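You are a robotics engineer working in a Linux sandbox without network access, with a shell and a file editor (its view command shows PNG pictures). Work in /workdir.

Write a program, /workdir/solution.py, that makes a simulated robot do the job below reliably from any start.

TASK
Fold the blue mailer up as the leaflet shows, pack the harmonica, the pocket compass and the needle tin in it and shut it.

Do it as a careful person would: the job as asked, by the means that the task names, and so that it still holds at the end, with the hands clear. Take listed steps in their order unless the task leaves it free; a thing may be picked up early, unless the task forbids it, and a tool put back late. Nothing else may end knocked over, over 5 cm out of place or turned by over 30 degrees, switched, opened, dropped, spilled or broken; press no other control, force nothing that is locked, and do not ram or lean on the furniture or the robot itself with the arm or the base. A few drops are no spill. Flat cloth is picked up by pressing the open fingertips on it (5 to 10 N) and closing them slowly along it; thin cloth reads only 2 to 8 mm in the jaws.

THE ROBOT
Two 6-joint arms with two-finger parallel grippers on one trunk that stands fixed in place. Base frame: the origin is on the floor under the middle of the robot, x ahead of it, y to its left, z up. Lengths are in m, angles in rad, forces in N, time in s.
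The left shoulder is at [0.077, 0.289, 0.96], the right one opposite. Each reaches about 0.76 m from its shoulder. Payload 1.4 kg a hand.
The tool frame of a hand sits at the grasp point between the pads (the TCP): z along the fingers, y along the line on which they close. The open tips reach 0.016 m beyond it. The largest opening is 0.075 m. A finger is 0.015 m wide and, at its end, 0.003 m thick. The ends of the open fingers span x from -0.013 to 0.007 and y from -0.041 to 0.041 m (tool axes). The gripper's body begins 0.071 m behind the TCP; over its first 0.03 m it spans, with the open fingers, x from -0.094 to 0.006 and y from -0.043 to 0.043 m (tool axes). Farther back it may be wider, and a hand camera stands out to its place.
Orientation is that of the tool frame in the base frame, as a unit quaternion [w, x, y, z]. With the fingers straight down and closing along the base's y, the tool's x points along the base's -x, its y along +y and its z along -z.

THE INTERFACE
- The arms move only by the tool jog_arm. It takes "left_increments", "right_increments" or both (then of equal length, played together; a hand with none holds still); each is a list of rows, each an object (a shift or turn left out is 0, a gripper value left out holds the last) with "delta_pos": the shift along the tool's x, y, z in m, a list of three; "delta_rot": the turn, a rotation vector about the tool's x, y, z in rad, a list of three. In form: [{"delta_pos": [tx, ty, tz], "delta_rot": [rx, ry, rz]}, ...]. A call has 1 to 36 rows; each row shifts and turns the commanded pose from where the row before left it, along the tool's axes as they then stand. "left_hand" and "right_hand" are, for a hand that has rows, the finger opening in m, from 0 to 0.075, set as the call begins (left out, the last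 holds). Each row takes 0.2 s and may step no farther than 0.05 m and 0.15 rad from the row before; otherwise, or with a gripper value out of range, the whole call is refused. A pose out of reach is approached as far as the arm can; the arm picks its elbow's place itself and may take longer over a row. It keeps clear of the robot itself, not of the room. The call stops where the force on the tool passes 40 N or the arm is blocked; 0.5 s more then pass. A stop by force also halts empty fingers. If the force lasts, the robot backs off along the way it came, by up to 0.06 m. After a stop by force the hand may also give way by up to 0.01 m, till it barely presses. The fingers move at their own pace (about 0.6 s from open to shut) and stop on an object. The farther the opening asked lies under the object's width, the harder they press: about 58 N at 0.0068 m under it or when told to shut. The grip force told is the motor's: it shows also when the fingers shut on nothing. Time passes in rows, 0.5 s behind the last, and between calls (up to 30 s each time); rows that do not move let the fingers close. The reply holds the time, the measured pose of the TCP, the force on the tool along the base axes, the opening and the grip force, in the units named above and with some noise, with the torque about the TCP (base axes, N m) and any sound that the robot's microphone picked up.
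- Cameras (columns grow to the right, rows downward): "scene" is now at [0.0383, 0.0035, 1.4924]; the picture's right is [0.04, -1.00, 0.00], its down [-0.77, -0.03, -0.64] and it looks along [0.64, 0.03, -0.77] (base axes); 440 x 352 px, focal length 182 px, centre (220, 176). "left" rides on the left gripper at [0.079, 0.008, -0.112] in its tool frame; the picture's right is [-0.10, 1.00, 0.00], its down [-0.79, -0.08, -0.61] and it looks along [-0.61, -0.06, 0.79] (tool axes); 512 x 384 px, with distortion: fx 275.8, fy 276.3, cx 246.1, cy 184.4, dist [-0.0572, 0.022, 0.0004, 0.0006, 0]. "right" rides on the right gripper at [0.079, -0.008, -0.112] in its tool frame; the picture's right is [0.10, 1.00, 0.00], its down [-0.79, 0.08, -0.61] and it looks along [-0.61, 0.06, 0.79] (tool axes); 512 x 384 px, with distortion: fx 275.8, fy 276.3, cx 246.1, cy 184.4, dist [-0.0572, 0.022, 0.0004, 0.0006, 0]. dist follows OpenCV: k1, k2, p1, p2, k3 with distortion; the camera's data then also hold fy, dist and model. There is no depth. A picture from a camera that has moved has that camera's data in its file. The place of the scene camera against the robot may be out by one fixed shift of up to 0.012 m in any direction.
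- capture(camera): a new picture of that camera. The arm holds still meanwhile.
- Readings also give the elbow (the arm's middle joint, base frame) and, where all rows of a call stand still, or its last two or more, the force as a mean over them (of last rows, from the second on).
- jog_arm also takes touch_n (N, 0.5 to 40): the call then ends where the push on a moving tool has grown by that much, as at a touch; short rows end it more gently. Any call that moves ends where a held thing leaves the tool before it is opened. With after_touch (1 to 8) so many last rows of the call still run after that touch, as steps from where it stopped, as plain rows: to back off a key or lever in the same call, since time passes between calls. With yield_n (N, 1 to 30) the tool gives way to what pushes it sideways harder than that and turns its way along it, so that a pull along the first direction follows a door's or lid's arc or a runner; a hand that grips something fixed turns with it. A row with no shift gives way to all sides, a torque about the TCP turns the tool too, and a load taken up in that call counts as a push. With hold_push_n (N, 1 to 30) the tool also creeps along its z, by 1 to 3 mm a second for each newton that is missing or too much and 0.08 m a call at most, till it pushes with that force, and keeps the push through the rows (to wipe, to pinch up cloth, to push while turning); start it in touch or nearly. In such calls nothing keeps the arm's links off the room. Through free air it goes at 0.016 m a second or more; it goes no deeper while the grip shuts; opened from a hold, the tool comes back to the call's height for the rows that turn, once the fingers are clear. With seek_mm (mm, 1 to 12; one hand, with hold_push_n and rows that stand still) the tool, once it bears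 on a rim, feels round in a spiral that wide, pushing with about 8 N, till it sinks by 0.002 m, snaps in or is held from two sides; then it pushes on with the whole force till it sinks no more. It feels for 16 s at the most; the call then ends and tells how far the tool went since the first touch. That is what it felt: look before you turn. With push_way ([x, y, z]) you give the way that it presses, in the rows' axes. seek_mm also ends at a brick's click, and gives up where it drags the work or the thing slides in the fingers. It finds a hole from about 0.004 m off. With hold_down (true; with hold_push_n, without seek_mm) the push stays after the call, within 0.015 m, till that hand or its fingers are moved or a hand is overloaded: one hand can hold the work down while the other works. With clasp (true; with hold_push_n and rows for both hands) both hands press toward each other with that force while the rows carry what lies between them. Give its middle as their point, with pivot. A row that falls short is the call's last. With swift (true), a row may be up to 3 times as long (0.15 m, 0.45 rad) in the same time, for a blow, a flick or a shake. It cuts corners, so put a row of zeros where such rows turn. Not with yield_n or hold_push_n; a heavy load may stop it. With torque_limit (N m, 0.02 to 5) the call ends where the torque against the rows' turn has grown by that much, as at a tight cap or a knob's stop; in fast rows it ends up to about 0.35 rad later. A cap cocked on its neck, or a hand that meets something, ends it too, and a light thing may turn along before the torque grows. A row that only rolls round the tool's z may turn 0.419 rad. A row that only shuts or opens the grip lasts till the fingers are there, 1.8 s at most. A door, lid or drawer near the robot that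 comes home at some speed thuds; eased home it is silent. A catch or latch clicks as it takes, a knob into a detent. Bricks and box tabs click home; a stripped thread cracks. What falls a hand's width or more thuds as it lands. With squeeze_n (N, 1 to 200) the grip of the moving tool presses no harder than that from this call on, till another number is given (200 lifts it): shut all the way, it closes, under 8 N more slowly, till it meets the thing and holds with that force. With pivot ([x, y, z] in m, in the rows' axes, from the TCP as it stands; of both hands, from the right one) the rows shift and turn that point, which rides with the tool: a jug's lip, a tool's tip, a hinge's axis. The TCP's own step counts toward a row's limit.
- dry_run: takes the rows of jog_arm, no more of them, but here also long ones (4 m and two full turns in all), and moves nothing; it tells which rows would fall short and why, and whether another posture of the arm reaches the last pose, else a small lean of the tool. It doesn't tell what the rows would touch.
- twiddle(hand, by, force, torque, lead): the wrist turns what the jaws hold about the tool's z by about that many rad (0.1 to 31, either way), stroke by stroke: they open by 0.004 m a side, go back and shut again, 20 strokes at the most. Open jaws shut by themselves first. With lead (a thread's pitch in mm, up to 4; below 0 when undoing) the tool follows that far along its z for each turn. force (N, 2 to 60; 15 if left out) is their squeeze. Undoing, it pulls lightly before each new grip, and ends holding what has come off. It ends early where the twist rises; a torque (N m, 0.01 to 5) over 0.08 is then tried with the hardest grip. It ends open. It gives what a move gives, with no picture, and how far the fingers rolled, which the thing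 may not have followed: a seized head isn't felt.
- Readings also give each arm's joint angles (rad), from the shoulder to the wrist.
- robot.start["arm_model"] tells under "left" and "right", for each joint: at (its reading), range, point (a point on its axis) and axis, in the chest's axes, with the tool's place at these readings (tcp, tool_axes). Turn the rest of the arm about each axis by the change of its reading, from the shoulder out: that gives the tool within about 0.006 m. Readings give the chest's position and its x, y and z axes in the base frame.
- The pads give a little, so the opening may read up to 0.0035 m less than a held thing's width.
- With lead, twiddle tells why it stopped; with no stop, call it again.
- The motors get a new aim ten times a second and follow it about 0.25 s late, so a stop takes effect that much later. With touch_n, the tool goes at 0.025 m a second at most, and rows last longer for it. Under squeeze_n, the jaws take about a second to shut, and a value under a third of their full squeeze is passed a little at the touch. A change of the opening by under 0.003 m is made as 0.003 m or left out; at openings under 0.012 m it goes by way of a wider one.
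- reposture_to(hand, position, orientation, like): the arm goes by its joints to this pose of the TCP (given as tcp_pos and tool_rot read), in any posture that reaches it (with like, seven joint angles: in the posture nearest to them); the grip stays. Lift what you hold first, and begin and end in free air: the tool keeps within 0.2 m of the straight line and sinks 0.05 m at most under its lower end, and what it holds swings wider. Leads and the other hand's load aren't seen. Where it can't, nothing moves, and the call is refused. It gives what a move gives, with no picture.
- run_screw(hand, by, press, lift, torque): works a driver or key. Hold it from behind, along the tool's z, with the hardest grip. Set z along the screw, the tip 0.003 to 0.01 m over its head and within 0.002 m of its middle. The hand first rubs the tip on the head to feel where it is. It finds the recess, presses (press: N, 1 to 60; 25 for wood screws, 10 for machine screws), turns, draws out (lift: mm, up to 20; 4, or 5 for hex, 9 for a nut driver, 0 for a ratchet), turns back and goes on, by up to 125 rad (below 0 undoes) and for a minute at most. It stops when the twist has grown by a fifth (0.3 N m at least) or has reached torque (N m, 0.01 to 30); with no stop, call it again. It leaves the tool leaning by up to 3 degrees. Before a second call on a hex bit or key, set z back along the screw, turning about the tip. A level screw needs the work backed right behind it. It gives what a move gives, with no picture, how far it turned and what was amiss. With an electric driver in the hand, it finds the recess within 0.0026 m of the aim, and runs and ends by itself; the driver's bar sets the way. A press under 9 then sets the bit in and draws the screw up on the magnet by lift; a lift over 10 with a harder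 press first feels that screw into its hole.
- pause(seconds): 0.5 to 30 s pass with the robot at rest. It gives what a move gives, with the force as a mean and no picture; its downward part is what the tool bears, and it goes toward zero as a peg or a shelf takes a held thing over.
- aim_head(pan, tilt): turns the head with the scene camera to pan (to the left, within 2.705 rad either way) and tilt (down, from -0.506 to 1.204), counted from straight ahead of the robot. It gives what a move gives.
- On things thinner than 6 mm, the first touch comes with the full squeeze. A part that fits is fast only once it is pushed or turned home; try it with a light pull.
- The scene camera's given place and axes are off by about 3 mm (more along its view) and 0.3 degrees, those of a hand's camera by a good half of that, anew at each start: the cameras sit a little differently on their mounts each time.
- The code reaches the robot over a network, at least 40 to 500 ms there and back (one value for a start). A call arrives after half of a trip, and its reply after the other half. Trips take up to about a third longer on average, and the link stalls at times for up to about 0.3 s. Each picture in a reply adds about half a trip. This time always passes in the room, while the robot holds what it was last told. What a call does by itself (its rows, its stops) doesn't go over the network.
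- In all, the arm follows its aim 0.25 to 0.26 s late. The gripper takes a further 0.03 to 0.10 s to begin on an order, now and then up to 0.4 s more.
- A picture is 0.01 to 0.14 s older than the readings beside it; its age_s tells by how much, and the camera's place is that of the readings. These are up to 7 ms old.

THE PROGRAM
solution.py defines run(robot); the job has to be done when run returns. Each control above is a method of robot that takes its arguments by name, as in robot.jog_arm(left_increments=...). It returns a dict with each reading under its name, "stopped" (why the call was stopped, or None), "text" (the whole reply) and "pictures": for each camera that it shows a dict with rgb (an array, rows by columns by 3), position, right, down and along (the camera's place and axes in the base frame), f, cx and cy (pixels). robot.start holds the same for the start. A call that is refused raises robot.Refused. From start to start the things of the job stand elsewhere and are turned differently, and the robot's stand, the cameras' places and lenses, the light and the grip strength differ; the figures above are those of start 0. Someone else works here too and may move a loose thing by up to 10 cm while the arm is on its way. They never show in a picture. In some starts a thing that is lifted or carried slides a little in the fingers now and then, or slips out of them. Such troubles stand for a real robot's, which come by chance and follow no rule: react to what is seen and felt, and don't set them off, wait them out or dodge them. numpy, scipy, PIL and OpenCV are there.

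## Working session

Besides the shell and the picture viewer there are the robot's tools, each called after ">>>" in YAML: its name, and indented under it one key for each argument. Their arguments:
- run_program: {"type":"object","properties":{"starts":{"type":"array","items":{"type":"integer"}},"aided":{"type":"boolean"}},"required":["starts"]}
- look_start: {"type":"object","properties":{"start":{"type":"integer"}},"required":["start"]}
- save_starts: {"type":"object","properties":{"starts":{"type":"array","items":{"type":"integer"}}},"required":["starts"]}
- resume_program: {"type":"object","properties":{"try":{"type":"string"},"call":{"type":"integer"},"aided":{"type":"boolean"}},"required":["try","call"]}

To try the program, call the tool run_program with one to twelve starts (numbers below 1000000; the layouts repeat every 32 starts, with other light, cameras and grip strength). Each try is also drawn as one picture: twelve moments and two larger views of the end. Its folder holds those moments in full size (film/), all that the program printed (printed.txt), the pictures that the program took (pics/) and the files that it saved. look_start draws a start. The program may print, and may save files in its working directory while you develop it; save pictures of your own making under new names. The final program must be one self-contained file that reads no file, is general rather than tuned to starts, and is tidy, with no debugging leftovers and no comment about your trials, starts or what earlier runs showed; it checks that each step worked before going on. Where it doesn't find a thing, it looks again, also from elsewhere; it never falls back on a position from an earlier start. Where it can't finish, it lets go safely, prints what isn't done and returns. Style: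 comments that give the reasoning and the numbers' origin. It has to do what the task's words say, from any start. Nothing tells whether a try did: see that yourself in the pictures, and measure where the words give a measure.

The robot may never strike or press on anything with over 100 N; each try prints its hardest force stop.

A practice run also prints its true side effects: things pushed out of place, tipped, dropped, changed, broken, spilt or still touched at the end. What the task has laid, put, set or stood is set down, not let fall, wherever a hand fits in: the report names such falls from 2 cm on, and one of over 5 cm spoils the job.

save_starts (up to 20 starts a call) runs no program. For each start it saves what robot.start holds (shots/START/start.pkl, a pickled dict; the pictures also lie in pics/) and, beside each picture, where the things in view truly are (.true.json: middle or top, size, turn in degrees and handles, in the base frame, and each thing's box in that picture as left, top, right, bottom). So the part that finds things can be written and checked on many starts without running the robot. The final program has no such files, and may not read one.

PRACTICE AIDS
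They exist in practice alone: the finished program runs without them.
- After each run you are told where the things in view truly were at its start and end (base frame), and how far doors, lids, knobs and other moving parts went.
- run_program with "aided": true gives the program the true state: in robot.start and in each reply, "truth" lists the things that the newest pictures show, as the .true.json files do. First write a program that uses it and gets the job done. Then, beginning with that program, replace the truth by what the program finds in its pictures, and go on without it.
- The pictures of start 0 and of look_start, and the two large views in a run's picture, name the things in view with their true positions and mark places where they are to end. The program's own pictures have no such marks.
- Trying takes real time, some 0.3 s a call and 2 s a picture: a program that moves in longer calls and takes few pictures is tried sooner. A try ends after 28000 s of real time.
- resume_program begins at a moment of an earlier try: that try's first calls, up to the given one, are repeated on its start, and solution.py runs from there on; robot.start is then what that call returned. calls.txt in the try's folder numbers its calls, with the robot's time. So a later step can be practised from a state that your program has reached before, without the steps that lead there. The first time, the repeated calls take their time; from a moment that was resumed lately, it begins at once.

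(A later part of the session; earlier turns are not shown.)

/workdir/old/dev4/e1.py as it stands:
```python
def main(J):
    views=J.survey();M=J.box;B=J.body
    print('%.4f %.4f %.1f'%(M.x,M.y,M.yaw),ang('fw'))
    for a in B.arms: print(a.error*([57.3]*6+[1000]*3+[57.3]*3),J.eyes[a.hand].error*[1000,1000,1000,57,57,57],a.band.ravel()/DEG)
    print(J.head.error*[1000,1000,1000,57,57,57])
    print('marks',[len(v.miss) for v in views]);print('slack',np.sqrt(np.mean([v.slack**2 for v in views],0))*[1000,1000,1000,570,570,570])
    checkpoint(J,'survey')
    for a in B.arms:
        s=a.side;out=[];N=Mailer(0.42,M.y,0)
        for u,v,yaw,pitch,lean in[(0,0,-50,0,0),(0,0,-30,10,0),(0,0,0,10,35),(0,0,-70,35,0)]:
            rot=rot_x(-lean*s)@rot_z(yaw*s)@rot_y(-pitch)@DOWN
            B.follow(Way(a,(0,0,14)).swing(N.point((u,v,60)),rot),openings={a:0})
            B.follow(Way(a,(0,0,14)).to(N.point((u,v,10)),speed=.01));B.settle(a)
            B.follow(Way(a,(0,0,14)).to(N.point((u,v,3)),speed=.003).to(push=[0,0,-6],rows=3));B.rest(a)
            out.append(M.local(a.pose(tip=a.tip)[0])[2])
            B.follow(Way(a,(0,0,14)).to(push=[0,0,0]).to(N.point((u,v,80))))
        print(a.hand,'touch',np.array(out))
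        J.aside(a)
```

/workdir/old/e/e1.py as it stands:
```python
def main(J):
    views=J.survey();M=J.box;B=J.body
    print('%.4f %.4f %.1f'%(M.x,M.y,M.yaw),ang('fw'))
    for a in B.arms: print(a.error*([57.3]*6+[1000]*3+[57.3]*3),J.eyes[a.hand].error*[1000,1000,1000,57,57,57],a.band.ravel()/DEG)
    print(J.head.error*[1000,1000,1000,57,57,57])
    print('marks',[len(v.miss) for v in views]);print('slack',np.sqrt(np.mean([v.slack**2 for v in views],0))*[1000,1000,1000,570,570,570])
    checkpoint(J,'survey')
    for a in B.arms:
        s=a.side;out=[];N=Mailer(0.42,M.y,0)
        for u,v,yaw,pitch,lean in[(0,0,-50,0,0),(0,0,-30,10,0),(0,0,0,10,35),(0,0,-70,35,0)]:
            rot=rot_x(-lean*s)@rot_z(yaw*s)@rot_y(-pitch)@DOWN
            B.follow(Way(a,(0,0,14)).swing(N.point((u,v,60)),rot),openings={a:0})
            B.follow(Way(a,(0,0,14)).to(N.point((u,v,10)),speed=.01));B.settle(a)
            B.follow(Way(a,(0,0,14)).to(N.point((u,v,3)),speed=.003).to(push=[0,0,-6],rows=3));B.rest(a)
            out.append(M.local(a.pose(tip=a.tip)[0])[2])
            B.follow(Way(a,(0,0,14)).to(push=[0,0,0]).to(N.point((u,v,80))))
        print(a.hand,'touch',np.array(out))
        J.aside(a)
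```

```bash
cd /workdir && cat dev/n_pack.py dev/o_place.py
```

```text
GRASP = (-1, 0, 10)    # the point of the pads that holds a thing (mm, tool axes) ...
GRASP_HEIGHT = 0.010   # ... this far above its underside, which leaves the fingertips 4 mm over the table


class Packer(Worker):
    """Finds, picks up and sets down the three things."""

    def find_things(self, things, views, tints):
        for thing in things:
            others = [other.pos for other in self.things if other.pos is not None and other is not thing]

            def allowed(places):
                return self.table.near_bare(places) & np.all([np.linalg.norm(places - p, axis=2) > 0.025 for p in others], 0)

            score, pos, yaw = thing.search(views, tints, np.array([0.5, 0.0]), (0.33, 0.69), 3 * MM, np.arange(-90, 90, 10), allowed)
            print('   found', thing.name, '%.2f' % score, pos * 1e3, yaw)
            thing.pos, thing.yaw = (pos, yaw) if score > 0.3 else (None, 0.0)

    def search_table(self, things):
        """Look the whole table over again for things that are not where they were."""
        self.aside(*self.arms)
        views = []
        for arm in self.arms:
            views += self.look_over(arm)
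            self.aside(arm)
        self.find_things(things, views, [tints_of(view, self.box) for view in views])

    def spot(self, arm, thing):
        """Look for the thing within 12 cm of where it was, then place it to a millimetre."""
        views = [self.look(arm)]
        tints = [tints_of(views[0], self.box)]
        _, pos, yaw = thing.search(views, tints, thing.pos, 0.12, 3 * MM, np.arange(-90, 90, 7.5), self.table.near_bare)
        score, pos, yaw = thing.search(views, tints, pos, 0.006, MM, yaw + np.arange(-9, 10, 1.5))
        SPOTTED(self, thing, views[0], score, pos, yaw)
        if score < 0.35:
            return False
        thing.pos, thing.yaw = pos, yaw
        if thing.round:
            thing.find_loop(views[0], tints[0])
        return True

    def fits(self, arm, pos, rot, opening, tree):
        """Whether the open hand can come down on a place, and lift off from it."""
        at = np.r_[pos, TABLE + GRASP_HEIGHT]
        postures = [arm.reaches(p, rot, GRASP) for p in (at, at + 0.04 * UP, at - 0.085 * rot[:, 2])]
        return all(postures) and self.gaps(tree, np.array([arm.balls(q[0], opening) for q in postures])).min() > 0.004

    @staticmethod
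    def opening_for(thing):
        return min(0.075, thing.width + 0.024)

    def grips(self, thing, tilts):
        """The ways to take a thing, best first: hand, the hand's turn on the table, and its pitch and lean."""
        tree, found = self.obstacles(thing, lowest=0.008), []
        for arm in self.arms:
            bearing, distance = self.bearing(arm, thing.pos)
            for yaw in bearing + np.arange(-90, 91, 15) if thing.round else thing.yaw + np.array([0, 180]):
                cost = abs(wrap(yaw - bearing)) / 90 + 6 * distance
                if thing.round:   # keep the loop from under the fingers, and at best toward the robot
                    loop = abs(wrap(thing.yaw - yaw))
                    cost += 3 * (abs(loop - 90) < 35) + 0.5 * (loop < 35)
                found += [(cost + 0.4 * rank, arm, yaw, tilt) for rank, tilt in enumerate(tilts)]
        for _, arm, yaw, (pitch, lean) in sorted(found, key=lambda grip: grip[0]):
            tilt = rot_x(lean) @ rot_y(-pitch) @ DOWN
            if self.fits(arm, thing.pos, rot_z(yaw) @ tilt, self.opening_for(thing), tree):
                yield arm, yaw, tilt

    def pick(self, thing, tilts):
        """Take a thing and lift it by 3 cm. Returns the hand, its turn and its tilt, or None where no such grip fits."""
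        body, hovering = self.body, None
        for _ in range(8):
            if thing.pos is None:
                self.search_table([thing])
                hovering = None
                continue
            grip = next(self.grips(thing, tilts), None)
            if grip is None:
                return None
            arm, yaw, tilt = grip
            rot, at = rot_z(yaw) @ tilt, np.r_[thing.pos, TABLE + GRASP_HEIGHT]
            hover = at - 0.085 * rot[:, 2]
            if hovering is not arm or np.linalg.norm(arm.pose(arm.q_aim, arm.tip)[0] - hover) > 0.02:
                self.aside(body.other(arm))
                self.travel(arm, hover, rot, GRASP, self.opening_for(thing))
                body.settle(arm, within=2 * MM, rounds=2)
                hovering = arm
                if not self.spot(arm, thing):
                    thing.pos = None
                continue
            hovering = None
            body.follow(Way(arm, GRASP).to(hover, rot).to(at - 0.025 * rot[:, 2], speed=0.015))
            body.settle(arm, within=1.5 * MM)
            body.follow(Way(arm, GRASP).to(at, speed=0.006))
            body.settle(arm, within=1.5 * MM, rounds=2)
            if arm.lag()[2] > -0.006:   # else a finger has come down on the thing
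                body.rest(arm, rows=5, opening=0, squeeze_n=25)
                body.follow(Way(arm, GRASP).by(0.03 * UP * self.holds(arm, thing), speed=0.008))
            print('   pick', thing.name, arm.hand, 'gap %.1f' % (arm.gap * 1e3))
            if self.holds(arm, thing):
                arm.load = np.c_[(thing.cloud()[::2] - 0.005 * UP - at) @ rot + np.array(GRASP) * MM, np.full(len(thing.cloud()[::2]), 0.008)]
                thing.pos, thing.yaw = None, thing.yaw - yaw
                return grip
            self.let_go(arm, self.opening_for(thing))
        raise Trouble('the %s could not be picked up' % thing.name)

    @staticmethod
    def holds(arm, thing):
        return -0.004 < arm.gap - thing.width < 0.007

    def offset(self, arm, thing):
        """How far ahead of the pads' middle the held thing sits, as seen over bare wood."""
        self.body.settle(arm, within=3 * MM, rounds=1)
        view, (pos, rot) = self.look(arm), arm.pose(tip=np.array(GRASP) * MM)
        ahead = cross(rot[:, 1], UP)
        yaw = np.arctan2(ahead[1], ahead[0]) / DEG
        score, seen, _ = thing.search([view], [tints_of(view, Mailer(-9, 0, 0))], pos[:2], 0.02, MM, [yaw], floor=pos[2] - GRASP_HEIGHT)
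        print('   in hand %.2f' % score, (seen - pos[:2]) @ rot_z(yaw)[:2, :2] * 1e3)
        return (seen - pos[:2]) @ unit(ahead[:2]) if score > 0.35 else 0.0

    def set_down(self, arm, thing, at, rot, opening):
        """Lower the held thing the last bit and open the fingers; False where it has left them before."""
        body = self.body
        body.follow(Way(arm, GRASP).to(at + 0.008 * UP, rot, speed=0.008))
        body.settle(arm, within=1.5 * MM, rounds=2)
        body.follow(Way(arm, GRASP).to(at, speed=0.004))
        held, arm.load = self.holds(arm, thing), Arm.load
        body.rest(arm, rows=3, opening=opening, squeeze_n=200)
        return held

    def park(self, thing, keep_out):
        """Move a thing to the nearest place that keeps off these points and where the hand can take it again."""
        tilts = [(22, 0), (10, 0), (0, 0), (32, 0), (10, 10), (10, -10), (42, 0), (10, 20), (10, -20)]
        grip = self.pick(thing, tilts)
        if grip is None:
            return self.rake(thing)
        arm, _, tilt = grip
        here, table = arm.pose()[0][:2], self.table
        taken = table.distance(np.vstack([keep_out] + [other.cloud()[:, :2] for other in self.things if other.pos is not None]))
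        places, tree, load, arm.load = table.places[::2, ::2].reshape(-1, 2), self.obstacles(lowest=0.008), arm.load, Arm.load
        reach = np.linalg.norm(places - arm.chain.point[0, :2], axis=1)
        places = places[(reach < 0.53) & (reach > 0.25) & (table.room(places) > 0.06) & (taken[table.cell(places)] > thing.width / 2 + 0.015)]
        for pos in places[np.argsort(np.linalg.norm(places - here, axis=1) - 2 * np.minimum(taken[table.cell(places)], 0.06))]:
            yaw = self.bearing(arm, pos)[0]
            discs = thing.balls(pos, yaw)
            if ((taken[table.cell(discs)] > discs[:, 2] + 0.012) & (discs[:, 0] - discs[:, 2] > table.edge + 0.015)).all() and \
                    all(self.fits(arm, pos, rot_z(yaw) @ t, self.opening_for(thing), tree) for t in (tilt, rot_y(-22) @ DOWN)):
                break
        else:
            pos, yaw = here, grip[1]
        print('   park', thing.name, here * 1e3, pos * 1e3)
        arm.load, rot, at = load, rot_z(yaw) @ tilt, np.r_[pos, TABLE + GRASP_HEIGHT]
        self.travel(arm, at + 0.03 * UP, rot, GRASP)
        held = self.set_down(arm, thing, at, rot, self.opening_for(thing))
        self.body.follow(Way(arm, GRASP).by(-0.085 * rot[:, 2], speed=0.015))
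        thing.pos, thing.yaw = pos, thing.yaw + yaw
        if not (held and self.spot(arm, thing)):
            self.search_table([thing])

    def rake(self, thing):
        raise Trouble('the %s is out of reach' % thing.name)

    def in_box(self, arm, thing, u, v, spin):
        """Whether something lies at this place in the mailer. The harmonica's lid mirrors the blue card, so a
        tenth of the outline in another colour counts."""
        view = self.look(arm)
        corners = np.mgrid[-1:2:2, -1:2:2, 0:2].reshape(3, -1).T * (thing.length / MM / 2, thing.width / MM / 2, 17)
        mask = np.zeros_like(view.hidden)
        view.paint(mask, view.project(self.box.point(corners @ rot_z(spin).T + (u, v, CARD))))
        other = view.blueness[mask > view.hidden] < 0.03
        print('   in box', thing.name, other.mean(), len(other))
        return other.sum() > 0.1 * len(other)

    def pack(self, thing, u, v, pitch, lean=0.0):
        """Lay a thing at (u, v) on the mailer's floor: lengthwise from front to back, or with a lean across the back."""
        body = self.body
        for _ in range(5):
            grip = self.pick(thing, [(pitch, 0), (pitch - 7, 0), (pitch + 7, 0)])
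            if grip is None:
                self.park(thing, self.box.cloud()[:, :2])
                continue
            arm, _, tilt = grip
            ahead = self.offset(arm, thing)
            spin = -90 * arm.side if lean else 0
            box = self.box
            rot = rot_z(box.yaw) @ rot_y(-lean) @ rot_z(spin) @ tilt
            at = box.point((u, v, CARD + 11 + lean / 6)) - ahead * box.way(rot_z(spin)[:, 0])
            self.travel(arm, at + box.way((-0.025, 0, 0.11)), rot, GRASP)
            body.follow(Way(arm, GRASP).to(at + 0.066 * UP, speed=0.012))
            body.settle(arm, within=1.5 * MM)
            self.set_down(arm, thing, at, rot, thing.width + 0.009)
            body.follow(Way(arm, GRASP).by(box.way((-0.003, 0, 0.03)), speed=0.008).by(box.way((-0.022, 0, 0.08)), speed=0.012))
            self.travel(arm, box.point((-35, 40 * arm.side, 130)), self.hand(arm, 0, 0), opening=0.075)
            if self.in_box(arm, thing, u, v, spin):
                return
        raise Trouble('the %s is not in the mailer' % thing.name)


FRONT, BACK, LID, TUCK = 'front wall', 'back wall', 'lid', 'tuck flap'
PIVOT = np.array([40.0, 0, 0])   # the flat blank fits in a circle of 237 mm about this point


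class Placer(Packer):
    """Makes room on the table and slides the flat blank to where both hands can work on it."""

    def take_stock(self):
        views = self.survey()
        tints = [tints_of(view, self.box) for view in views]
        self.table = table = Table(views, tints, self.box)
        self.find_things(self.things, views, tints)
        for _ in range(2):
            lost = [thing for thing in self.things if thing.pos is None]
            if lost:
                self.search_table(lost)
        for thing in self.things:
            if thing.pos is None:
                raise Trouble('the %s is nowhere to be seen' % thing.name)
        table.take_out(self.things)
        self.choose_places()

    def choose_places(self):
        """The work is done near x = 0.42, where both arms reach best, and midway between the wall and the kit."""
        table = self.table
        strip = table.places[table.bare & (np.abs(table.places[..., 0] - 0.48) < 0.06)][:, 1]
        y = np.clip(np.percentile(strip, (2, 98)).mean() - 0.03, -0.06, 0.05)
        x = max(0.42, table.edge + 0.10)
        while table.room((x, min(y, 0) + 0.04)) < 0.252 and x > table.edge + 0.07:
            x -= 0.005
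        self.crosswise = x, min(y, 0), 90.0                      # the lid to the left
        self.lengthwise = max(0.42, table.edge + 0.10), y, 0.0   # the lid away from the robot
        print('   edge %.3f' % table.edge, 'C %.3f %.3f' % (x, y), 'span', np.percentile(strip, (2, 98)) * 1e3)

    def stroke(self, box):
        """The next stroke toward the crosswise place, in five stages: of those that keep the blank 12 mm from the
        leaflet, the one that leaves the least to do."""
        shift = (Mailer(*self.crosswise).point(PIVOT) - box.point(PIVOT))[:2]
        spin = wrap(self.crosswise[2] - box.yaw)
        if np.linalg.norm(shift) < 0.012 and abs(spin) < 4:
            return []
        shares = [(a / (np.linalg.norm(shift) // 0.14 + 1), b / (abs(spin) // 55 + 1)) for b in (1, 0.5, 0) for a in (1, 0.5)]
        for a, b in shares:
            stages = [Mailer(*(box.point(PIVOT)[:2] + s * a * shift - rot_z(yaw)[:2] @ PIVOT * MM), yaw)
                      for s in np.linspace(0, 1, 5) for yaw in [box.yaw + s * b * spin]]
            rooms = [self.table.room(stage.cloud()).min() for stage in stages]
            if min(rooms) >= min(0.012, rooms[0]):
                break
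        return stages

    def clear_table(self):
        """Move the things that lie where the blank will pass, or where the hands will work close over the table."""
        clouds, stages = [], [self.box]
        while stages and len(clouds) < 40:
            clouds += [stage.cloud() for stage in stages]
            stages = self.stroke(stages[-1])
        places = self.table.places.reshape(-1, 2)
        work = np.zeros(len(places), bool)
        for (x, y, _), right, left in ((self.crosswise, -0.3, 0.4), (self.lengthwise, -0.35, 0.35)):
            ahead, beside = (places - (x, y)).T
            work |= (np.hypot(ahead, beside) < 0.235) | ((ahead > -0.06) & (ahead < 0.10) & (beside > right) & (beside < left))
        keep_out = np.vstack([cloud[:, :2] for cloud in clouds] + [places[work]])
        distance = self.table.distance(keep_out)
        for _ in range(8):
            for thing in self.things:
                if thing.pos is None or distance[self.table.cell(thing.cloud())].min() < 0.01:
                    self.park(thing, keep_out)
                    break
            else:
                return

    def slide(self, stages):
        """A fingertip of each hand presses on the blank with 7 N, and both carry it through the stages."""
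        body, tip, paths = self.body, (4, 0, 14), {}
        spots = np.array([(u, v, CARD) for u in range(-100, 251, 10) for v in range(-200, 201, 10)
                          if abs(v) <= (200 if abs(u) <= 30 else 110 if abs(u) <= 80 else 60)])
        tracks = np.array([stage.point(spots) for stage in stages])
        for arm in self.arms:
            cost = np.linalg.norm(tracks[..., :2] - (0.40, self.crosswise[1] + 0.02 + 0.17 * arm.side), axis=2).max(0)
            cost += 5 * np.maximum(self.table.edge + 0.025 - tracks[..., 0].min(0), 0)
            paths[arm] = path = tracks[:, cost.argmin()]
            self.travel(arm, path[0] + 0.05 * UP, self.outreach(arm, path[0]), tip, 0)
        body.settle(*self.arms, within=3 * MM, rounds=1)
        self.measure(None, *self.arms)
        if np.linalg.norm(self.box.point(spots) - tracks[0], axis=1).max() > 0.012:
            return
        body.follow(*(Way(arm, tip).to(path[0] + 0.008 * UP, speed=0.012).to(path[0], speed=0.004).to(push=-7 * UP, rows=2)
                      for arm, path in paths.items()))
        ways = [Way(arm, tip) for arm in paths]
        rows = int(max(np.linalg.norm(path[1] - path[0]) for path in paths.values()) / 0.008) + 1
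        for way, path in zip(ways, paths.values()):
            way.to(push=-7 * UP + 4 * unit(path[1] - path[0]), rows=2)   # 4 N is about what the blank drags with
            for before, point in zip(path, path[1:]):
                way.to(point, self.outreach(way.arm, point), push=-7 * UP + 4 * unit(point - before), rows=rows)
        body.follow(*ways)
        body.follow(*(Way(arm, tip).by(-arm.lag()[:3] * (1, 1, 0), push=-7 * UP, rows=2).to(push=np.zeros(3), rows=2)
                      .by(0.06 * UP, speed=0.012) for arm in self.arms))
        self.box = stages[-1]
        self.measure(None, *self.arms, shift=0.02)

    def place_blank(self):
        for _ in range(12):
            stages = self.stroke(self.box)
            if not stages:
                self.box = self.box.moved(self.box.x, self.box.y, wrap(self.box.yaw))
                return
            self.slide(stages)
        raise Trouble('the blank does not slide into place')
```

```bash
cd /workdir && cat dev/p_fold.py
```

```text
class Folder(Placer):
    """The hands' moves on the mailer. Card springs back by over a third of a bend, so each crease is bent to about
    145 degrees and held there to stay near 90."""

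    def approach(self, arm, aim, tip, opening, loose=()):
        """Hover at the pose that aim() gives and measure the mailer from there, until the two agree."""
        for _ in range(3):
            pos, rot = aim()
            self.travel(arm, pos, rot, tip, opening)
            self.body.settle(arm, within=3 * MM, rounds=1)
            self.measure(None, *self.arms, loose=loose)
            if np.linalg.norm(aim()[0] - pos) < 0.015:
                break

    # ---- holding the mailer

    def hold(self, arm, spot, panel='floor', lean=35, pitch=10, force=21, brace=5, via=(0, 0, 0.07)):
        """Press the shut fingers on a panel that lies on the table, braced against the other hand's push."""
        body, tip = self.body, (5, 3 * arm.side, 14)
        self.aside(body.other(arm))
        self.approach(arm, lambda: (self.box.point((*spot, CARD), panel) + self.box.way(via), self.hand(arm, lean, pitch)), tip, 0)
        point = self.box.point((*spot, CARD), panel)
        body.follow(Way(arm, tip).to(point + 0.012 * UP, self.hand(arm, lean, pitch), speed=0.02))
        body.settle(arm, within=2 * MM, rounds=2)
        body.follow(Way(arm, tip).to(point, speed=0.005).to(push=-force * UP - brace * arm.side * self.hand(arm)[:, 1], rows=4))

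    def unhold(self, arm, via=(0, 0, 0.08)):
        self.body.follow(Way(arm, arm.tip / MM).by(-arm.lag()[:3] * (1, 1, 0), push=np.zeros(6), rows=3).by(self.box.way(via), speed=0.015))

    def pinch(self, arm, name, grip, opening=0.036):
        """Take a panel by its faces, coming in along the fingers; the jaws set it square. grip(mailer) gives the pose."""
        def square():
            return self.box.folded({name: 90} if name in CREASES else {})

        def hover():
            pos, rot = grip(square())
            return pos - 0.075 * rot[:, 2], rot

        self.aside(self.body.other(arm))
        self.approach(arm, hover, TIP, opening)
        self.box = square()
        pos, rot = grip(self.box)
        self.body.follow(Way(arm, TIP).to(pos - 0.06 * rot[:, 2], rot, speed=0.012))
        self.body.settle(arm, within=2 * MM, rounds=2)
        self.body.follow(Way(arm, TIP).to(pos, speed=0.012))
        self.close_on(arm, name)

    def close_on(self, arm, name):
        """Shut gently, in two steps, and note where the hand sits on the panel."""
        thickness = 9 * MM if name == 'floor' else CARD * MM
        self.body.settle(arm, within=1.5 * MM, rounds=2)
        self.body.rest(arm, opening=thickness + 0.006)
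        self.body.rest(arm, rows=3, opening=0)
        print('   pinch', name, arm.hand, '%.1f' % (arm.gap * 1e3))
        if not -0.002 < arm.gap - thickness < 0.002:
            raise Trouble('the %s hand has missed the %s' % (arm.hand, name))
        pos, rot = arm.pose(arm.q_aim, np.array(TIP) * MM)
        self.held = name, self.box.local(pos, name), self.box.frame(name)[0].T @ rot

    def pinch_front(self, arm):
        """Take the standing front wall from above, the hand leaning away along it."""
        tilt = rot_x(-30 * arm.side) @ rot_z(-90 * arm.side) @ DOWN
        self.pinch(arm, FRONT, lambda box: (box.point((-90, 45 * arm.side, CARD / 2), FRONT), rot_z(box.yaw) @ tilt))

    def pinch_side(self, arm):
        self.pinch(arm, 'floor', lambda box: (box.point((-5, 85 * arm.side, 32)), self.hand(arm, 0, 28)), 0.04)

    def pinch_ear(self, arm):
        """Take the folded back ear from above and bear down on it, which sets the back wall upright."""
        name = arm.hand + ' back ear'

        def grip(box):
            rot = box.frame(name)[0] @ box.folded({BACK: 90}).frame(name)[0].T @ self.hand(arm, 0, 40)
            return box.point((82, 115 * arm.side, CARD / 2), name), rot

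        self.pinch(arm, name, grip)
        self.carry(arm, self.box.sweep([BACK], [self.box.folds[BACK]], [90.1], step=4))

    def carry(self, arm, states):
        """Take the pinched panel through these states of the mailer."""
        (name, spot, rot), way = self.held, Way(arm, TIP)
        for box in states:
            way.to(box.point(spot, name), box.frame(name)[0] @ rot, push=np.zeros(6))
        self.body.follow(way)
        self.box = states[-1]

    def move_to(self, arm, place):
        start, end = self.box.state()[:3], np.array(place)
        count = int(max(abs(end - start)[2] / 3, np.linalg.norm((end - start)[:2]) / 0.01)) + 2
        self.carry(arm, [self.box.moved(*at) for at in np.linspace(start, end, count)])
        self.body.settle(arm, within=1.5 * MM, rounds=3)

    def press_down(self, arm):
        self.body.follow(Way(arm, TIP).to(push=-12 * UP, rows=3))

    def roll_box(self, arm, angle):
        """Tip the pinched mailer about the edge of its floor on the holder's side."""
        name, spot, rot = self.held
        edge, spin = self.box.point((0, 88 * arm.side, 0)), turn(self.box.way((1, 0, 0)), -angle * arm.side * DEG)
        pos, rot = edge + spin @ (self.box.point(spot, name) - edge), spin @ self.box.frame(name)[0] @ rot
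        self.body.follow(Way(arm, TIP).to(push=np.zeros(6), rows=2).to(pos + angle * MM * UP, rot, rows=4))
        self.body.settle(arm, within=1.5 * MM, rounds=2)

    # ---- bending creases

    def lift(self, arm, name, spot, moment, end_on=12.0):
        """Start a flat flap: a pad presses end-on against its cut edge and carries it up to 44 degrees by friction.
        The first 21 degrees of a bend are elastic; the crease's moment (N m) grows over them."""
        body, panel, gap = self.body, PANELS[name], 30
        tip, spot = (1, gap / 2 * arm.side, 14), np.array([*spot, 0.0])
        radius = (spot - panel.hinge) @ panel.outward * MM
        self.approach(arm, lambda: (self.box.point(spot + 10 * panel.outward, name) + 0.06 * UP, self.hand(arm, 8)), tip, gap * MM)
        box, rot = self.box, self.hand(arm, 8)
        start, outward = box.point(spot, name), box.way(panel.outward, name)
        body.follow(Way(arm, tip).to(start + 0.007 * (outward + UP), rot, speed=0.015))
        body.settle(arm, within=2 * MM, rounds=2)
        body.follow(Way(arm, tip).to(start + 0.005 * outward, push=-3 * UP, speed=0.004).to(start, push=-3 * UP - 5 * outward, rows=3)
                    .to(push=-3 * UP - end_on * outward, rows=3).to(push=-end_on * outward, rows=2))

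        def station(fold, share):
            bent = box.folded({name: fold})
            along, normal = bent.way(panel.outward, name), bent.way(UP, name)
            return bent.point(spot, name), rot, normal * share * moment / radius - end_on * along, [normal]

        finger, rest = Finger(arm, tip, [7]), box.folds[name]
        if self.steer({finger: [station(fold, min(1, (fold - rest) / 21)) for fold in np.arange(rest + 2, 45, 2)]}, 3, astray=0.022):
            self.steer({finger: [station(44 - 21 * s, 1 - s) for s in np.linspace(0.2, 1, 5)]}, 5)
        self.box = box.folded({name: 12})
        body.follow(Way(arm, tip).to(push=np.zeros(3), rows=3).by(0.025 * self.box.way(panel.outward, name), speed=0.01).by(0.04 * UP, speed=0.02))

    def tilt_up(self, arm, name, spot, angle, pitch=8, seconds=0, holder=None):
        """Slide one finger's pad under a flap's edge and raise it. Where the flap lies flat, the hand that holds the
        mailer tips it for that moment."""
        body, gap, panel = self.body, 40, PANELS[name]
        tip = (3, gap / 2 * arm.side, 16)

        def under(out):
            point = self.box.point((*spot, 0), name) + out * self.box.way(panel.outward)
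            return np.r_[point[:2], TABLE + 0.006 if holder else max(TABLE + 0.004, point[2] - 0.008)]

        self.approach(arm, lambda: (under(0.04) + 0.05 * UP, self.hand(arm, 53, pitch)), tip, gap * MM)
        box, outward = self.box, self.box.way(panel.outward)
        if holder:
            self.roll_box(holder, 5)
        body.follow(Way(arm, tip).to(under(0.033), self.hand(arm, 53, pitch), speed=0.012))
        body.settle(arm, within=1.5 * MM, rounds=2)
        body.follow(Way(arm, tip).to(under(0.008), speed=0.005))
        if holder:
            self.roll_box(holder, 0)
            self.press_down(holder)

        def station(fold):
            bent = box.folded({name: fold})
            normal, along = bent.way(UP, name), bent.way(panel.outward, name)
            return bent.point((*spot, 0), name), self.hand(arm, np.interp(fold, (0, 120), (53, 38)), pitch), 3 * normal, [normal, along]

        self.bend(Finger(arm, tip, (9, 2.5)), station, box.folds[name], angle, seconds, 0.65 * angle)
        body.follow(Way(arm, tip).to(station(0.4 * angle)[0] + 0.01 * outward, push=np.zeros(6), speed=0.008).by(0.035 * outward, speed=0.01))
        self.box = box.folded({name: 0.6 * (angle - 9)})

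    def bend(self, finger, station, first, angle, seconds, back_to):
        """Push a flap to an angle, hold it, and go back with it so that it doesn't snap."""
        self.steer({finger: [station(fold) for fold in np.r_[np.arange(first, angle, 5), [angle] * 6]]})
        if seconds:
            self.robot.pause(seconds=seconds)
        self.steer({finger: [station(fold) for fold in np.arange(angle, back_to, -6)]})

    def scoop(self, arm, name, spot, pitch=22, opening=0.026):
        """Take a low flap by its faces: the lower finger goes under its edge and lifts it into line with the jaws."""
        body, panel = self.body, PANELS[name]

        def under(out):
            raised = self.box.folded({name: max(self.box.folds[name], 36)})
            along, normal = -raised.way(panel.outward, name), raised.way(UP, name)
            across = cross(normal, along)
            rot = np.array([across, normal, along]).T * (np.array([1, 1, 1]) if across[0] < 0 else np.array([-1, -1, 1]))
            point = self.box.point((*spot, 0), name) + out * self.box.way(panel.outward, panel.parent)
            point[2] = max(TABLE + 0.007, point[2] - 0.008)
            return point + opening / 2 * normal, rot @ rot_y(-pitch)

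        self.approach(arm, lambda: (under(0.046)[0] + 0.05 * UP, under(0)[1]), TIP, opening)
        body.follow(Way(arm, TIP).to(*under(0.036), speed=0.012))
        body.settle(arm, within=2 * MM, rounds=2)
        body.follow(Way(arm, TIP).to(under(0.006)[0], speed=0.006))
        self.box = self.box.folded({name: max(self.box.folds[name], 36)})
        body.follow(Way(arm, TIP).to(self.box.point((*spot, CARD / 2), name), speed=0.005))
        self.close_on(arm, name)

    def raise_lid(self, arm):
        """Lift the back wall by the far end of the lid; a light pull along the lid keeps the creases between straight."""
        self.scoop(arm, TUCK, (253, 0))
        box, (_, spot, rot), chain = self.box, self.held, (BACK, LID, TUCK)

        def station(bent, pull):
            return (bent.point(spot, TUCK), bent.frame(TUCK)[0] @ rot, bent.way((pull, 0, 0), LID),
                    [bent.way(UP, LID), np.r_[0, 0, 0, bent.way((0, 1, 0))]])

        finger, start = Finger(arm, TIP, (10, 0.6)), [box.folds[name] for name in chain]
        self.steer({finger: [station(bent, 1) for bent in box.sweep(chain, start, (start[0] + 15, 8, 14), (80, 8, 7), step=4)]})
        self.robot.pause(seconds=5)
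        self.steer({finger: [station(bent, 0) for bent in box.sweep(chain, (80, 8, 7), (45, 2, 17), step=4)]})
        self.let_go(arm)
        self.box = box.folded({BACK: 40, LID: 0, TUCK: 17})

    def push_wall(self, arm, name, v, angle, last_lean, pitch):
        """Reach in under a wall that is raised a little, and push it over with the shut fingertips."""
        body, tip, outward = self.body, (3, -2 * arm.side, 16), PANELS[name].outward
        spot = 99.5 * outward + (0, v, 0)

        def station(fold):
            bent = self.box.folded({name: fold})
            normal, along = bent.way(UP, name), bent.way(outward, name)
            return (bent.point(spot, name), self.hand(arm, np.interp(fold, (70, 120), (56, last_lean)), pitch),
                    normal * np.clip((fold - self.box.folds[name] + 8) / 12, 0, 4), [normal, along])

        def ahead(out, up=0.0):
            pos, rot = station(max(16, self.box.folds[name] - 25))[:2]
            return pos + self.box.way(out * outward + up * UP), rot

        far = np.interp(self.box.folds[name], (40, 80), (0.17, 0.05)) if name == BACK else 0.03   # clear of the lid
        self.approach(arm, lambda: ahead(far + 0.03, 0.02), tip, 0, loose=[name])
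        body.follow(Way(arm, tip).to(*ahead(far, 0.008 * (name == BACK)), speed=0.012))
        body.settle(arm, within=2 * MM, rounds=2)
        body.follow(Way(arm, tip).to(*ahead(0), speed=0.008))
        self.bend(Finger(arm, tip, (9, 2.5)), station, max(20, self.box.folds[name] - 20), angle, 15, 95)
        body.follow(Way(arm, tip).to(station(70)[0] + self.box.way(0.03 * outward), push=np.zeros(6), speed=0.008))
        # Near the end of the bend, the ears meet the flat side walls and are bent back a little.
        self.box = self.box.folded({name: 86, **{ear: -14 for ear in CREASES if PANELS[ear].parent == name and ear.endswith('ear')}})

    def push_flap(self, arm, name):
        """Bend an ear or a wing of the lid in with the shut fingertips."""
        body, tip, panel = self.body, (1, 0, 11), PANELS[name]
        u, v, angle, pitch, force = {FRONT: (-72, 123, 140, 15, 1.0), BACK: (72, 123, 138, 24, 1.0), LID: (172, 119, 145, 27, 1.3)}[panel.parent]

        def station(fold):
            bent = self.box.folded({name: fold})
            normal = bent.way(UP, name)
            return (bent.point((u, v * arm.side, -4), name), self.hand(arm, 52, np.interp(fold, (90, 140), (27, pitch))),
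                    normal * np.clip(fold / 12, 0, force), [normal, bent.way(panel.outward, name)])

        def beside(fold, out, up):
            pos, rot = station(fold)[:2]
            return pos + self.box.way((0, out * arm.side, up)), rot

        first = self.box.folds[name] - 20
        self.approach(arm, lambda: beside(first, 0.045, 0.035), tip, 0)
        body.follow(Way(arm, tip).to(*beside(first, 0, 0), speed=0.012))
        body.settle(arm, within=2 * MM, rounds=2)
        self.bend(Finger(arm, tip, (5, 2.5)), station, first + 6, angle, 12, 75)
        body.follow(Way(arm, tip).to(station(60)[0], push=np.zeros(6), speed=0.008).to(beside(60, 0.05, 0.03)[0], speed=0.012))
        self.box = self.box.folded({name: 84})

    def roll_in(self, arm):
        """One finger sweeps the side over its ears and down inside, both squeeze it double, and the palm between
        them presses on its top until the tabs are in the floor."""
        body, side, gap, pitch = self.body, arm.side, 50, 48
        tip = (4, -side * gap / 2, 15)

        def station(v, w, lean, force, slope):
            normal, along = (self.box.way((0, side * np.sin(a * DEG), -np.cos(a * DEG))) for a in (slope, slope - 90))
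            return self.box.point((26, side * v, w)), self.hand(arm, lean, pitch), force * normal, [normal, along]

        # The path (v, w, lean, force, slope of the card) follows the inner wall's end as it swings in.
        keys = [(88.3 + 108 * np.cos(a * DEG), 108 * np.sin(a * DEG), 52, 1.5 * min(1, (a - 30) / 40), a - 180) for a in range(30, 91, 5)]
        path = np.array([(88, 108, 52, 3, -90), (70, 102, 50, 3, -68), (55, 91, 45, 3, -45), (47, 78, 34, 3, -22),
                         (44.7, 66, 25, 3, 0), (42, 50, 15, 3, 20), (42, 33, 6, 3, 35)])
        keys += list(np.linspace(path[:-1], path[1:], 5, axis=1)[:, 1:].reshape(-1, 5))
        self.approach(arm, lambda: (station(*keys[0])[0] + self.box.way((0, 0.04 * side, 0.01)), station(*keys[0])[1]), tip, gap * MM,
                      loose=[arm.hand + ' outer wall'])
        box, stations = self.box, [station(*key) for key in keys]
        body.follow(Way(arm, tip).to(*stations[0][:2], speed=0.01))
        body.settle(arm, within=2 * MM, rounds=2)
        self.steer({Finger(arm, tip, (9, 2.5)): stations + stations[-1:] * 4})
        tip, palm, rot = (4, 0, 15), (6, 0, -71), self.hand(arm, 0, pitch)
        body.follow(Way(arm, tip).to(box.point((26, side * 72, 28)), rot, push=-2 * UP, rows=3), openings={arm: 0.036})
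        body.follow(Way(arm, tip).to(box.point((26, side * 82, 22)), push=-1 * UP, rows=3), openings={arm: 0.022})
        body.rest(arm, rows=3, opening=0)
        body.rest(arm, rows=3, opening=0.0115)
        body.follow(Way(arm, palm).to(box.point((-39, side * 85, 66)), push=-8 * UP, speed=0.004).to(push=-20 * UP, rows=3))
        body.rest(arm, rows=3)
        body.rest(arm, rows=3, opening=0.008)
        body.rest(arm, rows=12, opening=0.0115)
        self.let_go(arm, back=0.09)
        self.box = box.folded({arm.hand + name: 90 for name in (' outer wall', ' wall top', ' inner wall')})
```

```bash
cd /workdir && cat dev/q_job.py dev/x_util.py dev/e1.py dev/log.py
```

```text
class Job(Folder):
    """The steps of the leaflet, each one checked."""

    def fold_of(self, *names):
        self.measure(None, *self.arms, loose=names, doubt=45)
        return self.box.folds[names[0]]

    def start_flap(self, arm, name, edge, moment):
        for attempt in range(5):
            self.lift(arm, name, edge, moment, end_on=12 + attempt)
            if self.fold_of(name) > 9:
                return
        raise Trouble('the %s does not come off the table' % name)

    def start_front(self):
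        left, right = self.arms
        self.hold(left, (-5, 25))
        self.start_flap(right, FRONT, (-114.3, 25), 0.24)
        self.unhold(left)
        for _ in range(3):
            if self.box.folds[FRONT] > 21:
                break
            self.hold(left, (15, 25), force=18, brace=2)
            self.tilt_up(right, FRONT, (-105, 25), 50)
            self.fold_of(FRONT)
            self.unhold(left)

    def start_tuck(self):
        left, right = self.arms
        self.hold(right, (165, 0), LID)
        self.start_flap(left, TUCK, (271.2, 0), 0.2)
        self.unhold(right)

    def fold_back(self):
        left, right = self.arms
        self.hold(right, (-20, 0), force=19, brace=0, lean=42)
        self.raise_lid(left)
        self.push_wall(left, BACK, 0, 148, 35, 10)
        self.unhold(right)
        self.fold_of(BACK)

    def fold_front(self):
        left, right = self.arms
        self.hold(left, (22, 36), force=20, brace=2, lean=-4, pitch=24, via=(-0.022, 0.01, 0.085))
        self.push_wall(right, FRONT, -22, 142, 56, 0)
        self.unhold(left, via=(-0.022, 0.01, 0.1))
        self.fold_of(FRONT)

    def turn_round(self):
        self.pinch_front(self.left)
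        self.move_to(self.left, self.lengthwise)

    def fold_ears(self, arm):
        holder = self.body.other(arm)
        self.press_down(holder)
        for name in (arm.hand + ' front ear', arm.hand + ' back ear'):
            self.push_flap(arm, name)
            self.fold_of(name)
        self.let_go(holder)

    def fold_side(self, arm):
        holder = self.body.other(arm)
        self.press_down(holder)
        self.tilt_up(arm, arm.hand + ' outer wall', (0, 203 * arm.side), 88, pitch=15, holder=holder)
        self.roll_in(arm)
        self.let_go(holder)
        if self.fold_of(arm.hand + ' outer wall') < 78:
            raise Trouble('the %s side has not clicked home' % arm.hand)
        self.box = self.box.folded({name: 90 for name in (FRONT, BACK, arm.hand + ' front ear', arm.hand + ' back ear')})
        self.fast |= {arm.hand + name for name in (' outer wall', ' wall top', ' inner wall', ' front ear', ' back ear')}

    def right_ears(self):
        self.fold_ears(self.right)

    def left_ears(self):
        self.pinch_front(self.right)
        self.fold_ears(self.left)

    def right_side(self):
        self.pinch_ear(self.left)
        self.fold_side(self.right)

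    def left_side(self):
        self.pinch_side(self.right)
        self.move_to(self.right, self.lengthwise)
        self.fold_side(self.left)
        self.fast |= {FRONT, BACK}
        self.aside(*self.arms)
        self.measure(None, *self.arms)

    def pack_all(self):
        harmonica, compass, tin = self.things
        self.pack(harmonica, 23, 0, 12, lean=19)
        self.pack(compass, -18, -26, 22)
        self.pack(tin, -18, 30, 22)

    def fold_wings(self):
        for arm in self.arms:
            holder = self.body.other(arm)
            self.pinch_front(holder)
            self.press_down(holder)
            self.push_flap(arm, arm.hand + ' lid wing')
            if arm is self.right:
                self.aside(arm)
                self.move_to(holder, self.crosswise)
            self.let_go(holder)
        self.aside(self.left)

    def shut(self):
        """The right hand bends the tuck flap over and leads it in behind the front wall, while the left one cups
        the corner between back wall and lid; then the right one presses the lid home."""
        body, (left, right), chain = self.body, self.arms, (LID, TUCK)
        self.approach(left, lambda: (self.box.point((84, 0, 65)), self.hand(left, 52, 10)), (4, 0, 15), 0, loose=[TUCK])
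        body.follow(Way(left, (4, 0, 15)).to(self.box.point((60, 0, 45)), speed=0.008))
        body.settle(left)
        body.follow(Way(left, (4, 0, 15)).to(self.box.point((54, 0, 45)), speed=0.003))
        body.settle(left, rounds=2)

        def edge(bent):
            fold = bent.folds[TUCK]
            force = min(6, 0.1 / (0.057 * np.sin(max(fold, 5) * DEG))) * min(1, (fold - self.box.folds[TUCK]) / 10)
            return bent.point((271.2, 0, 0), TUCK), self.hand(right, 75, 10), -force * UP, [-UP, bent.way((1, 0, 0))]

        paddle = Finger(right, (0, -7, 2), (6, 3))
        self.approach(right, lambda: (edge(self.box)[0] + 0.03 * UP, edge(self.box)[1]), paddle.tip, 0)
        box = self.box
        body.settle(right, within=2 * MM)
        body.follow(Way(right, paddle.tip).to(*edge(box)[:2], speed=0.005))
        self.steer({paddle: [edge(bent) for bent in box.sweep(chain, (box.folds[LID], box.folds[TUCK]), (4, 88), step=4)]})

        def face(bent):
            normal, along = bent.way(UP, TUCK), bent.way((1, 0, 0), TUCK)
            return (bent.point((252, 0, 0), TUCK), self.hand(right, np.interp(bent.folds[LID], (0, 20), (70, 55)), 10), 2.6 * normal, [normal, along])

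        def cup(bent):
            low, lid = bent.point((54, 0, 48)), bent.point([(u, 0, -1) for u in range(144, 195)], LID)
            point = lid[np.abs(np.linalg.norm(lid - low, axis=1) - 0.062).argmin()]
            u, _, w = box.local(point) - box.local(low)
            return point, self.hand(left, np.arctan2(w, -u) / DEG, 8), 1.5 * bent.way(UP, LID), [bent.way(UP, LID), bent.way((1, 0, 0), LID)]

        leader, cupper = Finger(right, (3, -1, 15), (5, 2)), Finger(left, (4, -31, 15), (5, 2))
        body.follow(Way(left).by(box.way((0.04, 0, 0.02))))
        self.steer({leader: [face(bent) for bent in box.sweep(chain, (4, 88), (20, 90), (30, 92), step=3)]})
        point, rot = cup(box.folded({LID: 30}))[:2]
        body.follow(Way(left, cupper.tip).to(point - 0.025 * rot[:, 2], rot, speed=0.015), openings={left: 0.06})
        body.settle(left, within=2 * MM)
        body.follow(Way(left, cupper.tip).to(point, speed=0.005))
        states = box.sweep(chain, (30, 92), (50, 116), (64, 114), step=3)
        self.steer({leader: [face(bent) for bent in states], cupper: [cup(bent) for bent in states]})

        def top(fold):
            bent = box.folded({LID: fold})
            return bent.point((200, 0, 0), LID), self.hand(right, 40, 10), 2 * bent.way(UP, LID), [bent.way(UP, LID), bent.way((1, 0, 0), LID)]

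        presser = Finger(right, leader.tip, (8, 2))
        body.follow(Way(right, leader.tip).by(box.way((-0.03, 0, 0.02)), push=np.zeros(3), speed=0.005).to(box.point((-60, 0, 140)), speed=0.01)
                    .to(*top(48)[:2], speed=0.01))
        self.steer({presser: [top(fold) for fold in range(50, 70, 2)]})
        body.follow(Way(left, cupper.tip).by(box.way((0.05, 0, 0.05)), push=np.zeros(3), speed=0.008))
        self.steer({presser: [top(fold) for fold in [*range(70, 92, 2), 92, 92, 92]]})
        self.robot.pause(seconds=15)
        body.follow(Way(right, leader.tip).by(0.06 * UP, push=np.zeros(3), speed=0.004))
        self.box = box.folded({LID: 90, TUCK: 90})
        self.aside(*self.arms)
        self.fold_of(LID)

    STEPS = ['take_stock', 'clear_table', 'place_blank', 'start_front', 'start_tuck', 'fold_back', 'fold_front', 'turn_round', 'right_ears',
             'left_ears', 'right_side', 'left_side', 'pack_all', 'fold_wings', 'shut']

import sys as _sys
np.set_printoptions(precision=1,suppress=True,linewidth=200)
SHOW=();VERBOSE=False;KEEP=True;WATCHING=None;_kept=[0]
def C(a): return np.cos(a*DEG)
def S(a): return np.sin(a*DEG)
def caller(skip=2,n=2):
    f=_sys._getframe(skip);who=[]
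    while f and len(who)<n and f.f_code.co_name not in('main','run'):
        if f.f_code.co_name not in('approach','fold_of','<lambda>','measure','bend','steer','follow','rest','steps','dry','step','row'): who.append(f.f_code.co_name)
        f=f.f_back
    return '<'.join(who)
def show(arm,tag='',M=None):
    p,R=arm.pose(tip=arm.tip);Q=M.frame()[0].T if M else np.eye(3);lag=arm.lag()
    print(tag,arm.hand[0],'at',M.local(p) if M else p*1000,'lag',Q@lag[:3]*1000,Q@lag[3:]/DEG,'push',Q@arm.push[:3],'F',Q@arm.force,'gap %.1f'%(arm.gap*1000))
def short(k): return ''.join(w[0] for w in k.split())
def tfolds(): return {t['name'][12:]:t['now'] for t in ROBOT.truth.values() if 'now' in t and t['name'].startswith('blue mailer ')}
def ang(*names):
    T={short(k):v for k,v in tfolds().items()}
    return ' '.join('%s=%.0f'%(n,T[n]) for n in (names or T) if n in T and (names or abs(T[n])>2))
def tmailer(M):
    m=ROBOT.truth['blue mailer']
    y=(m['yaw']+90-M.yaw+90)%180-90+M.yaw
    return Mailer(m['centre'][0],m['centre'][1],y,{**M.folds,**tfolds()})
def overlay(view,M,name=None,k=2):
    im=cv2.resize(view.rgb[:,:,::-1].copy(),None,fx=k,fy=k,interpolation=cv2.INTER_CUBIC)
    for n,p in PANELS.items():
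        e=np.roll(p.outline,-1,axis=0)
        rim=np.concatenate([np.linspace(a,b,6,endpoint=False) for a,b in zip(p.outline,e)])
        px=view.project(M.point(rim+UP*CARD/2,n))
        cv2.polylines(im,[np.round((np.clip(px,-3e3,3e3)+.5)*k*8-4).astype(np.int32)],True,(0,255,255),1,cv2.LINE_AA,3)
    if view.marks is not None:
        for p in view.marks[2]: cv2.circle(im,tuple(np.round((p+.5)*k*8-4).astype(int).tolist()),10,(0,0,255),-1,cv2.LINE_AA,3)
    if view.camera.arm: im=im[::-1,::-1].copy()
    if name: cv2.imwrite(name,im)
    return im
def note(*a):
    with open('notes.txt','a') as o: print(ROBOT.n,*a,file=o)
def MEASURED(J,views,prior,doubts,misfit):
    M=J.box
    if not ROBOT.truth:
        note('M',caller(),'%.0f %.0f %.1f'%(M.x*1e3,M.y*1e3,M.yaw),' '.join('%s=%.0f'%(short(k),v) for k,v in M.folds.items() if abs(v)>3),'misfit %.2f'%misfit)
        if KEEP: keep('m%04d'%ROBOT.n,dict(views=views,prior=prior,doubts=doubts,est=M,truth=None,who=caller()))
        return
    T=tmailer(M);off=getattr(J,'off',np.zeros(2));T=T.moved(T.x+off[0],T.y+off[1],T.yaw)
    e=M.state()-T.state();p=prior.state()-T.state()
    note('M',caller(),'err %.0f %.0f %.1f (prior %.0f %.0f %.1f)'%(e[0]*1e3,e[1]*1e3,e[2],p[0]*1e3,p[1]*1e3,p[2]),
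         ' '.join('%s=%.0f%s'%(short(k),T.folds[k],'(%+.0f)'%d if abs(d)>2.5 else '') for k,d in zip(CREASES,e[3:]) if abs(T.folds[k])>3 or abs(d)>2.5),'misfit %.2f'%misfit)
    if KEEP: keep('m%04d'%ROBOT.n,dict(views=views,prior=prior,doubts=doubts,est=M,truth=T,who=caller()))
def WATCH(J,tracks,first):
    if not WATCHING or not any(w in caller(2,4) for w in WATCHING): return
    arm=list(tracks)[0].arm;J.look(arm);Q=J.box.frame()[0].T
    note('  w',first,ang(*SHOW),*['| at %s push %s lag %s'%(J.box.local(f.arm.pose(tip=f.arm.tip)[0]).round().astype(int),Q@f.arm.push[:3],(Q@f.arm.lag()[:3]*1e3).round().astype(int)) for f in tracks])
def steps(J,last=None):
    for name in J.STEPS[getattr(J,'done',0):]:
        note('=====',name)
        getattr(J,name)();J.done=J.STEPS.index(name)+1
        checkpoint(J,name)
        if name==last: break
CHEAT=True
def tthing(J,thing):
    t=ROBOT.truth[thing.name];pos=np.array(t['centre'][:2])+getattr(J,'off',0)
    if thing.round: return pos-0.003*rot_z(t['yaw']+90)[:2,0],wrap(t['yaw']+90)
    return pos,(t['yaw']+90)%180-90
_spot,_find=Packer.spot,Packer.find_things
def _spot2(J,arm,thing):
    J.before=thing.pos,thing.yaw;ok=_spot(J,arm,thing)
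    if CHEAT and ROBOT.truth: thing.pos,thing.yaw=tthing(J,thing);return True
    return ok
def _find2(J,things,views,tints):
    _find(J,things,views,tints)
    if ROBOT.truth:
        if not hasattr(J,'off'): J.off=np.array([J.box.x,J.box.y])-ROBOT.truth['blue mailer']['centre'][:2];note('off',J.off*1e3)
        note('F',*[(short(t.name),None if t.pos is None else ((t.pos-tthing(J,t)[0])*1e3).round()) for t in things if t.name in ROBOT.truth])
    if KEEP: keep('f%04d'%ROBOT.n,dict(views=views,box=J.box,truth={t.name:tthing(J,t) for t in things if t.name in ROBOT.truth}))
    if CHEAT and ROBOT.truth:
        for t in things: t.pos,t.yaw=tthing(J,t)
Packer.spot,Packer.find_things=_spot2,_find2
def SPOTTED(J,thing,view,score,pos,yaw):
    T=tthing(J,thing) if thing.name in ROBOT.truth else None
    note('S',thing.name,'%.2f'%score,*(((pos-T[0])*1e3,0 if thing.round else round((yaw-T[1]+90)%180-90)) if T else (pos*1e3,yaw)))
    if KEEP: keep('s%04d'%ROBOT.n,dict(view=view,box=J.box,name=thing.name,before=J.before,truth=T))
_rest=Body.rest
def rest(s,*a,**k):
    _rest(s,*a,**k)
    if 'roll_in' in caller(2,1) and ROBOT.truth:
        h=a[0].hand[0];JJ.look(a[0]);note('  r',k,ang('fw','bw',*(h+x for x in('fe','be','ow','wt','iw'))),'grip',a[0].grip,'gap %.1f'%(a[0].gap*1e3),JJ.box.local(a[0].pose(tip=a[0].tip)[0]))
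Body.rest=rest
def main(J):
    global JJ;JJ=J
    steps(J)

import pickle as _pickle, base64 as _b64, zlib as _zlib, traceback as _tb
class Logged:
    """dev only: counts calls"""
    def __init__(s, robot, n=0):
        s.r = robot; s.start = robot.start; s.Refused = robot.Refused; s.n = n; s.last = robot.start; s.truth = {}
    def __getattr__(s, n):
        if n.startswith('__'): raise AttributeError(n)
        f = getattr(s.r, n)
        def g(**k):
            s.n += 1
            r = f(**k); s.last = r
            for t in r.get('truth', []): s.truth[t['name']] = t
            if 'left_ft_force' in r:
                import sys
                f_ = sys._getframe(1); who = []
                while f_ and len(who) < 12:
                    if f_.f_code.co_name not in ('send', 'follow', 'run', '<genexpr>'): who.append('%s:%d' % (f_.f_code.co_name, f_.f_lineno))
                    if f_.f_code.co_name in ('main', 'work'): break
                    f_ = f_.f_back
                with open('log.txt', 'a') as o:
                    o.write('%d %.1f %s%s L%s %.1f R%s %.1f %s\n' % (s.n, r['t'], 'l' * ('left_increments' in k), 'r' * ('right_increments' in k), np.round(r['left_ft_force']).astype(int), r['left_finger_gap'] * 1e3,
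                            np.round(r['right_ft_force']).astype(int), r['right_finger_gap'] * 1e3, '<'.join(who[:3])))
            return r
        return g
def _dump(o):
    if isinstance(o, (Arm, Body, Camera, Mailer, Chain, Job)) or type(o).__name__ in ('Thing',):
        return o
class _P(_pickle.Pickler):
    def persistent_id(s, o):
        if isinstance(o, Logged): return 'robot'
        if isinstance(o, type) and globals().get(o.__name__) is o and o.__module__ == __name__: return 'cls:' + o.__name__
class _U(_pickle.Unpickler):
    def persistent_load(s, k):
        return s.robot if k == 'robot' else globals()[k[4:]]
def checkpoint(job, name):
    import io
    job.body.reply = None
    f = io.BytesIO(); _P(f).dump(job)
    n = job.body.robot.n
    open('state_%s.txt' % name, 'w').write('%d %s' % (n, _b64.b64encode(_zlib.compress(f.getvalue())).decode()))
    note('== checkpoint', name, 't', job.body.robot.last.get('t'))
def keep(name,obj):
    import io
    f=io.BytesIO();_P(f).dump(obj);open(name+'.pk','wb').write(f.getvalue())
def load(path):
    import io
    u=_U(io.BytesIO(open(path,'rb').read()));u.robot=None;return u.load()
def _gs(s):
    d={k:v for k,v in s.__dict__.items() if k not in('blueness','cardness','tints')};d['rgb']=cv2.imencode('.png',s.rgb)[1];d['hidden']=cv2.imencode('.png',s.hidden)[1];return d
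def _ss(s,d):
    s.__dict__.update(d);s.rgb=cv2.imdecode(d['rgb'],1)
    if 'hidden' in d: s.hidden=cv2.imdecode(d['hidden'],0)
View.__getstate__=_gs;View.__setstate__=_ss
def run(robot):
    import io
    if RESUME:
        n, blob = RESUME.split()
        robot = Logged(robot, int(n))
        u = _U(io.BytesIO(_zlib.decompress(_b64.b64decode(blob)))); u.robot = robot
        job = u.load()
    else:
        robot = Logged(robot); job = Job(robot)
    global ROBOT; ROBOT = robot
    global print
    import builtins;_print=builtins.print
    def print(*a,file=None,**k):
        if file is None: note(*a)
        else: _print(*a,file=file,**k)
    try: main(job)
    except Trouble as e:
        t='TROUBLE %s @ %s'%(e,'<'.join('%s:%d'%(f.name,f.lineno) for f in _tb.extract_tb(e.__traceback__)[:1:-1]));note(t);_print(t)
    else: _print('all steps done')
```

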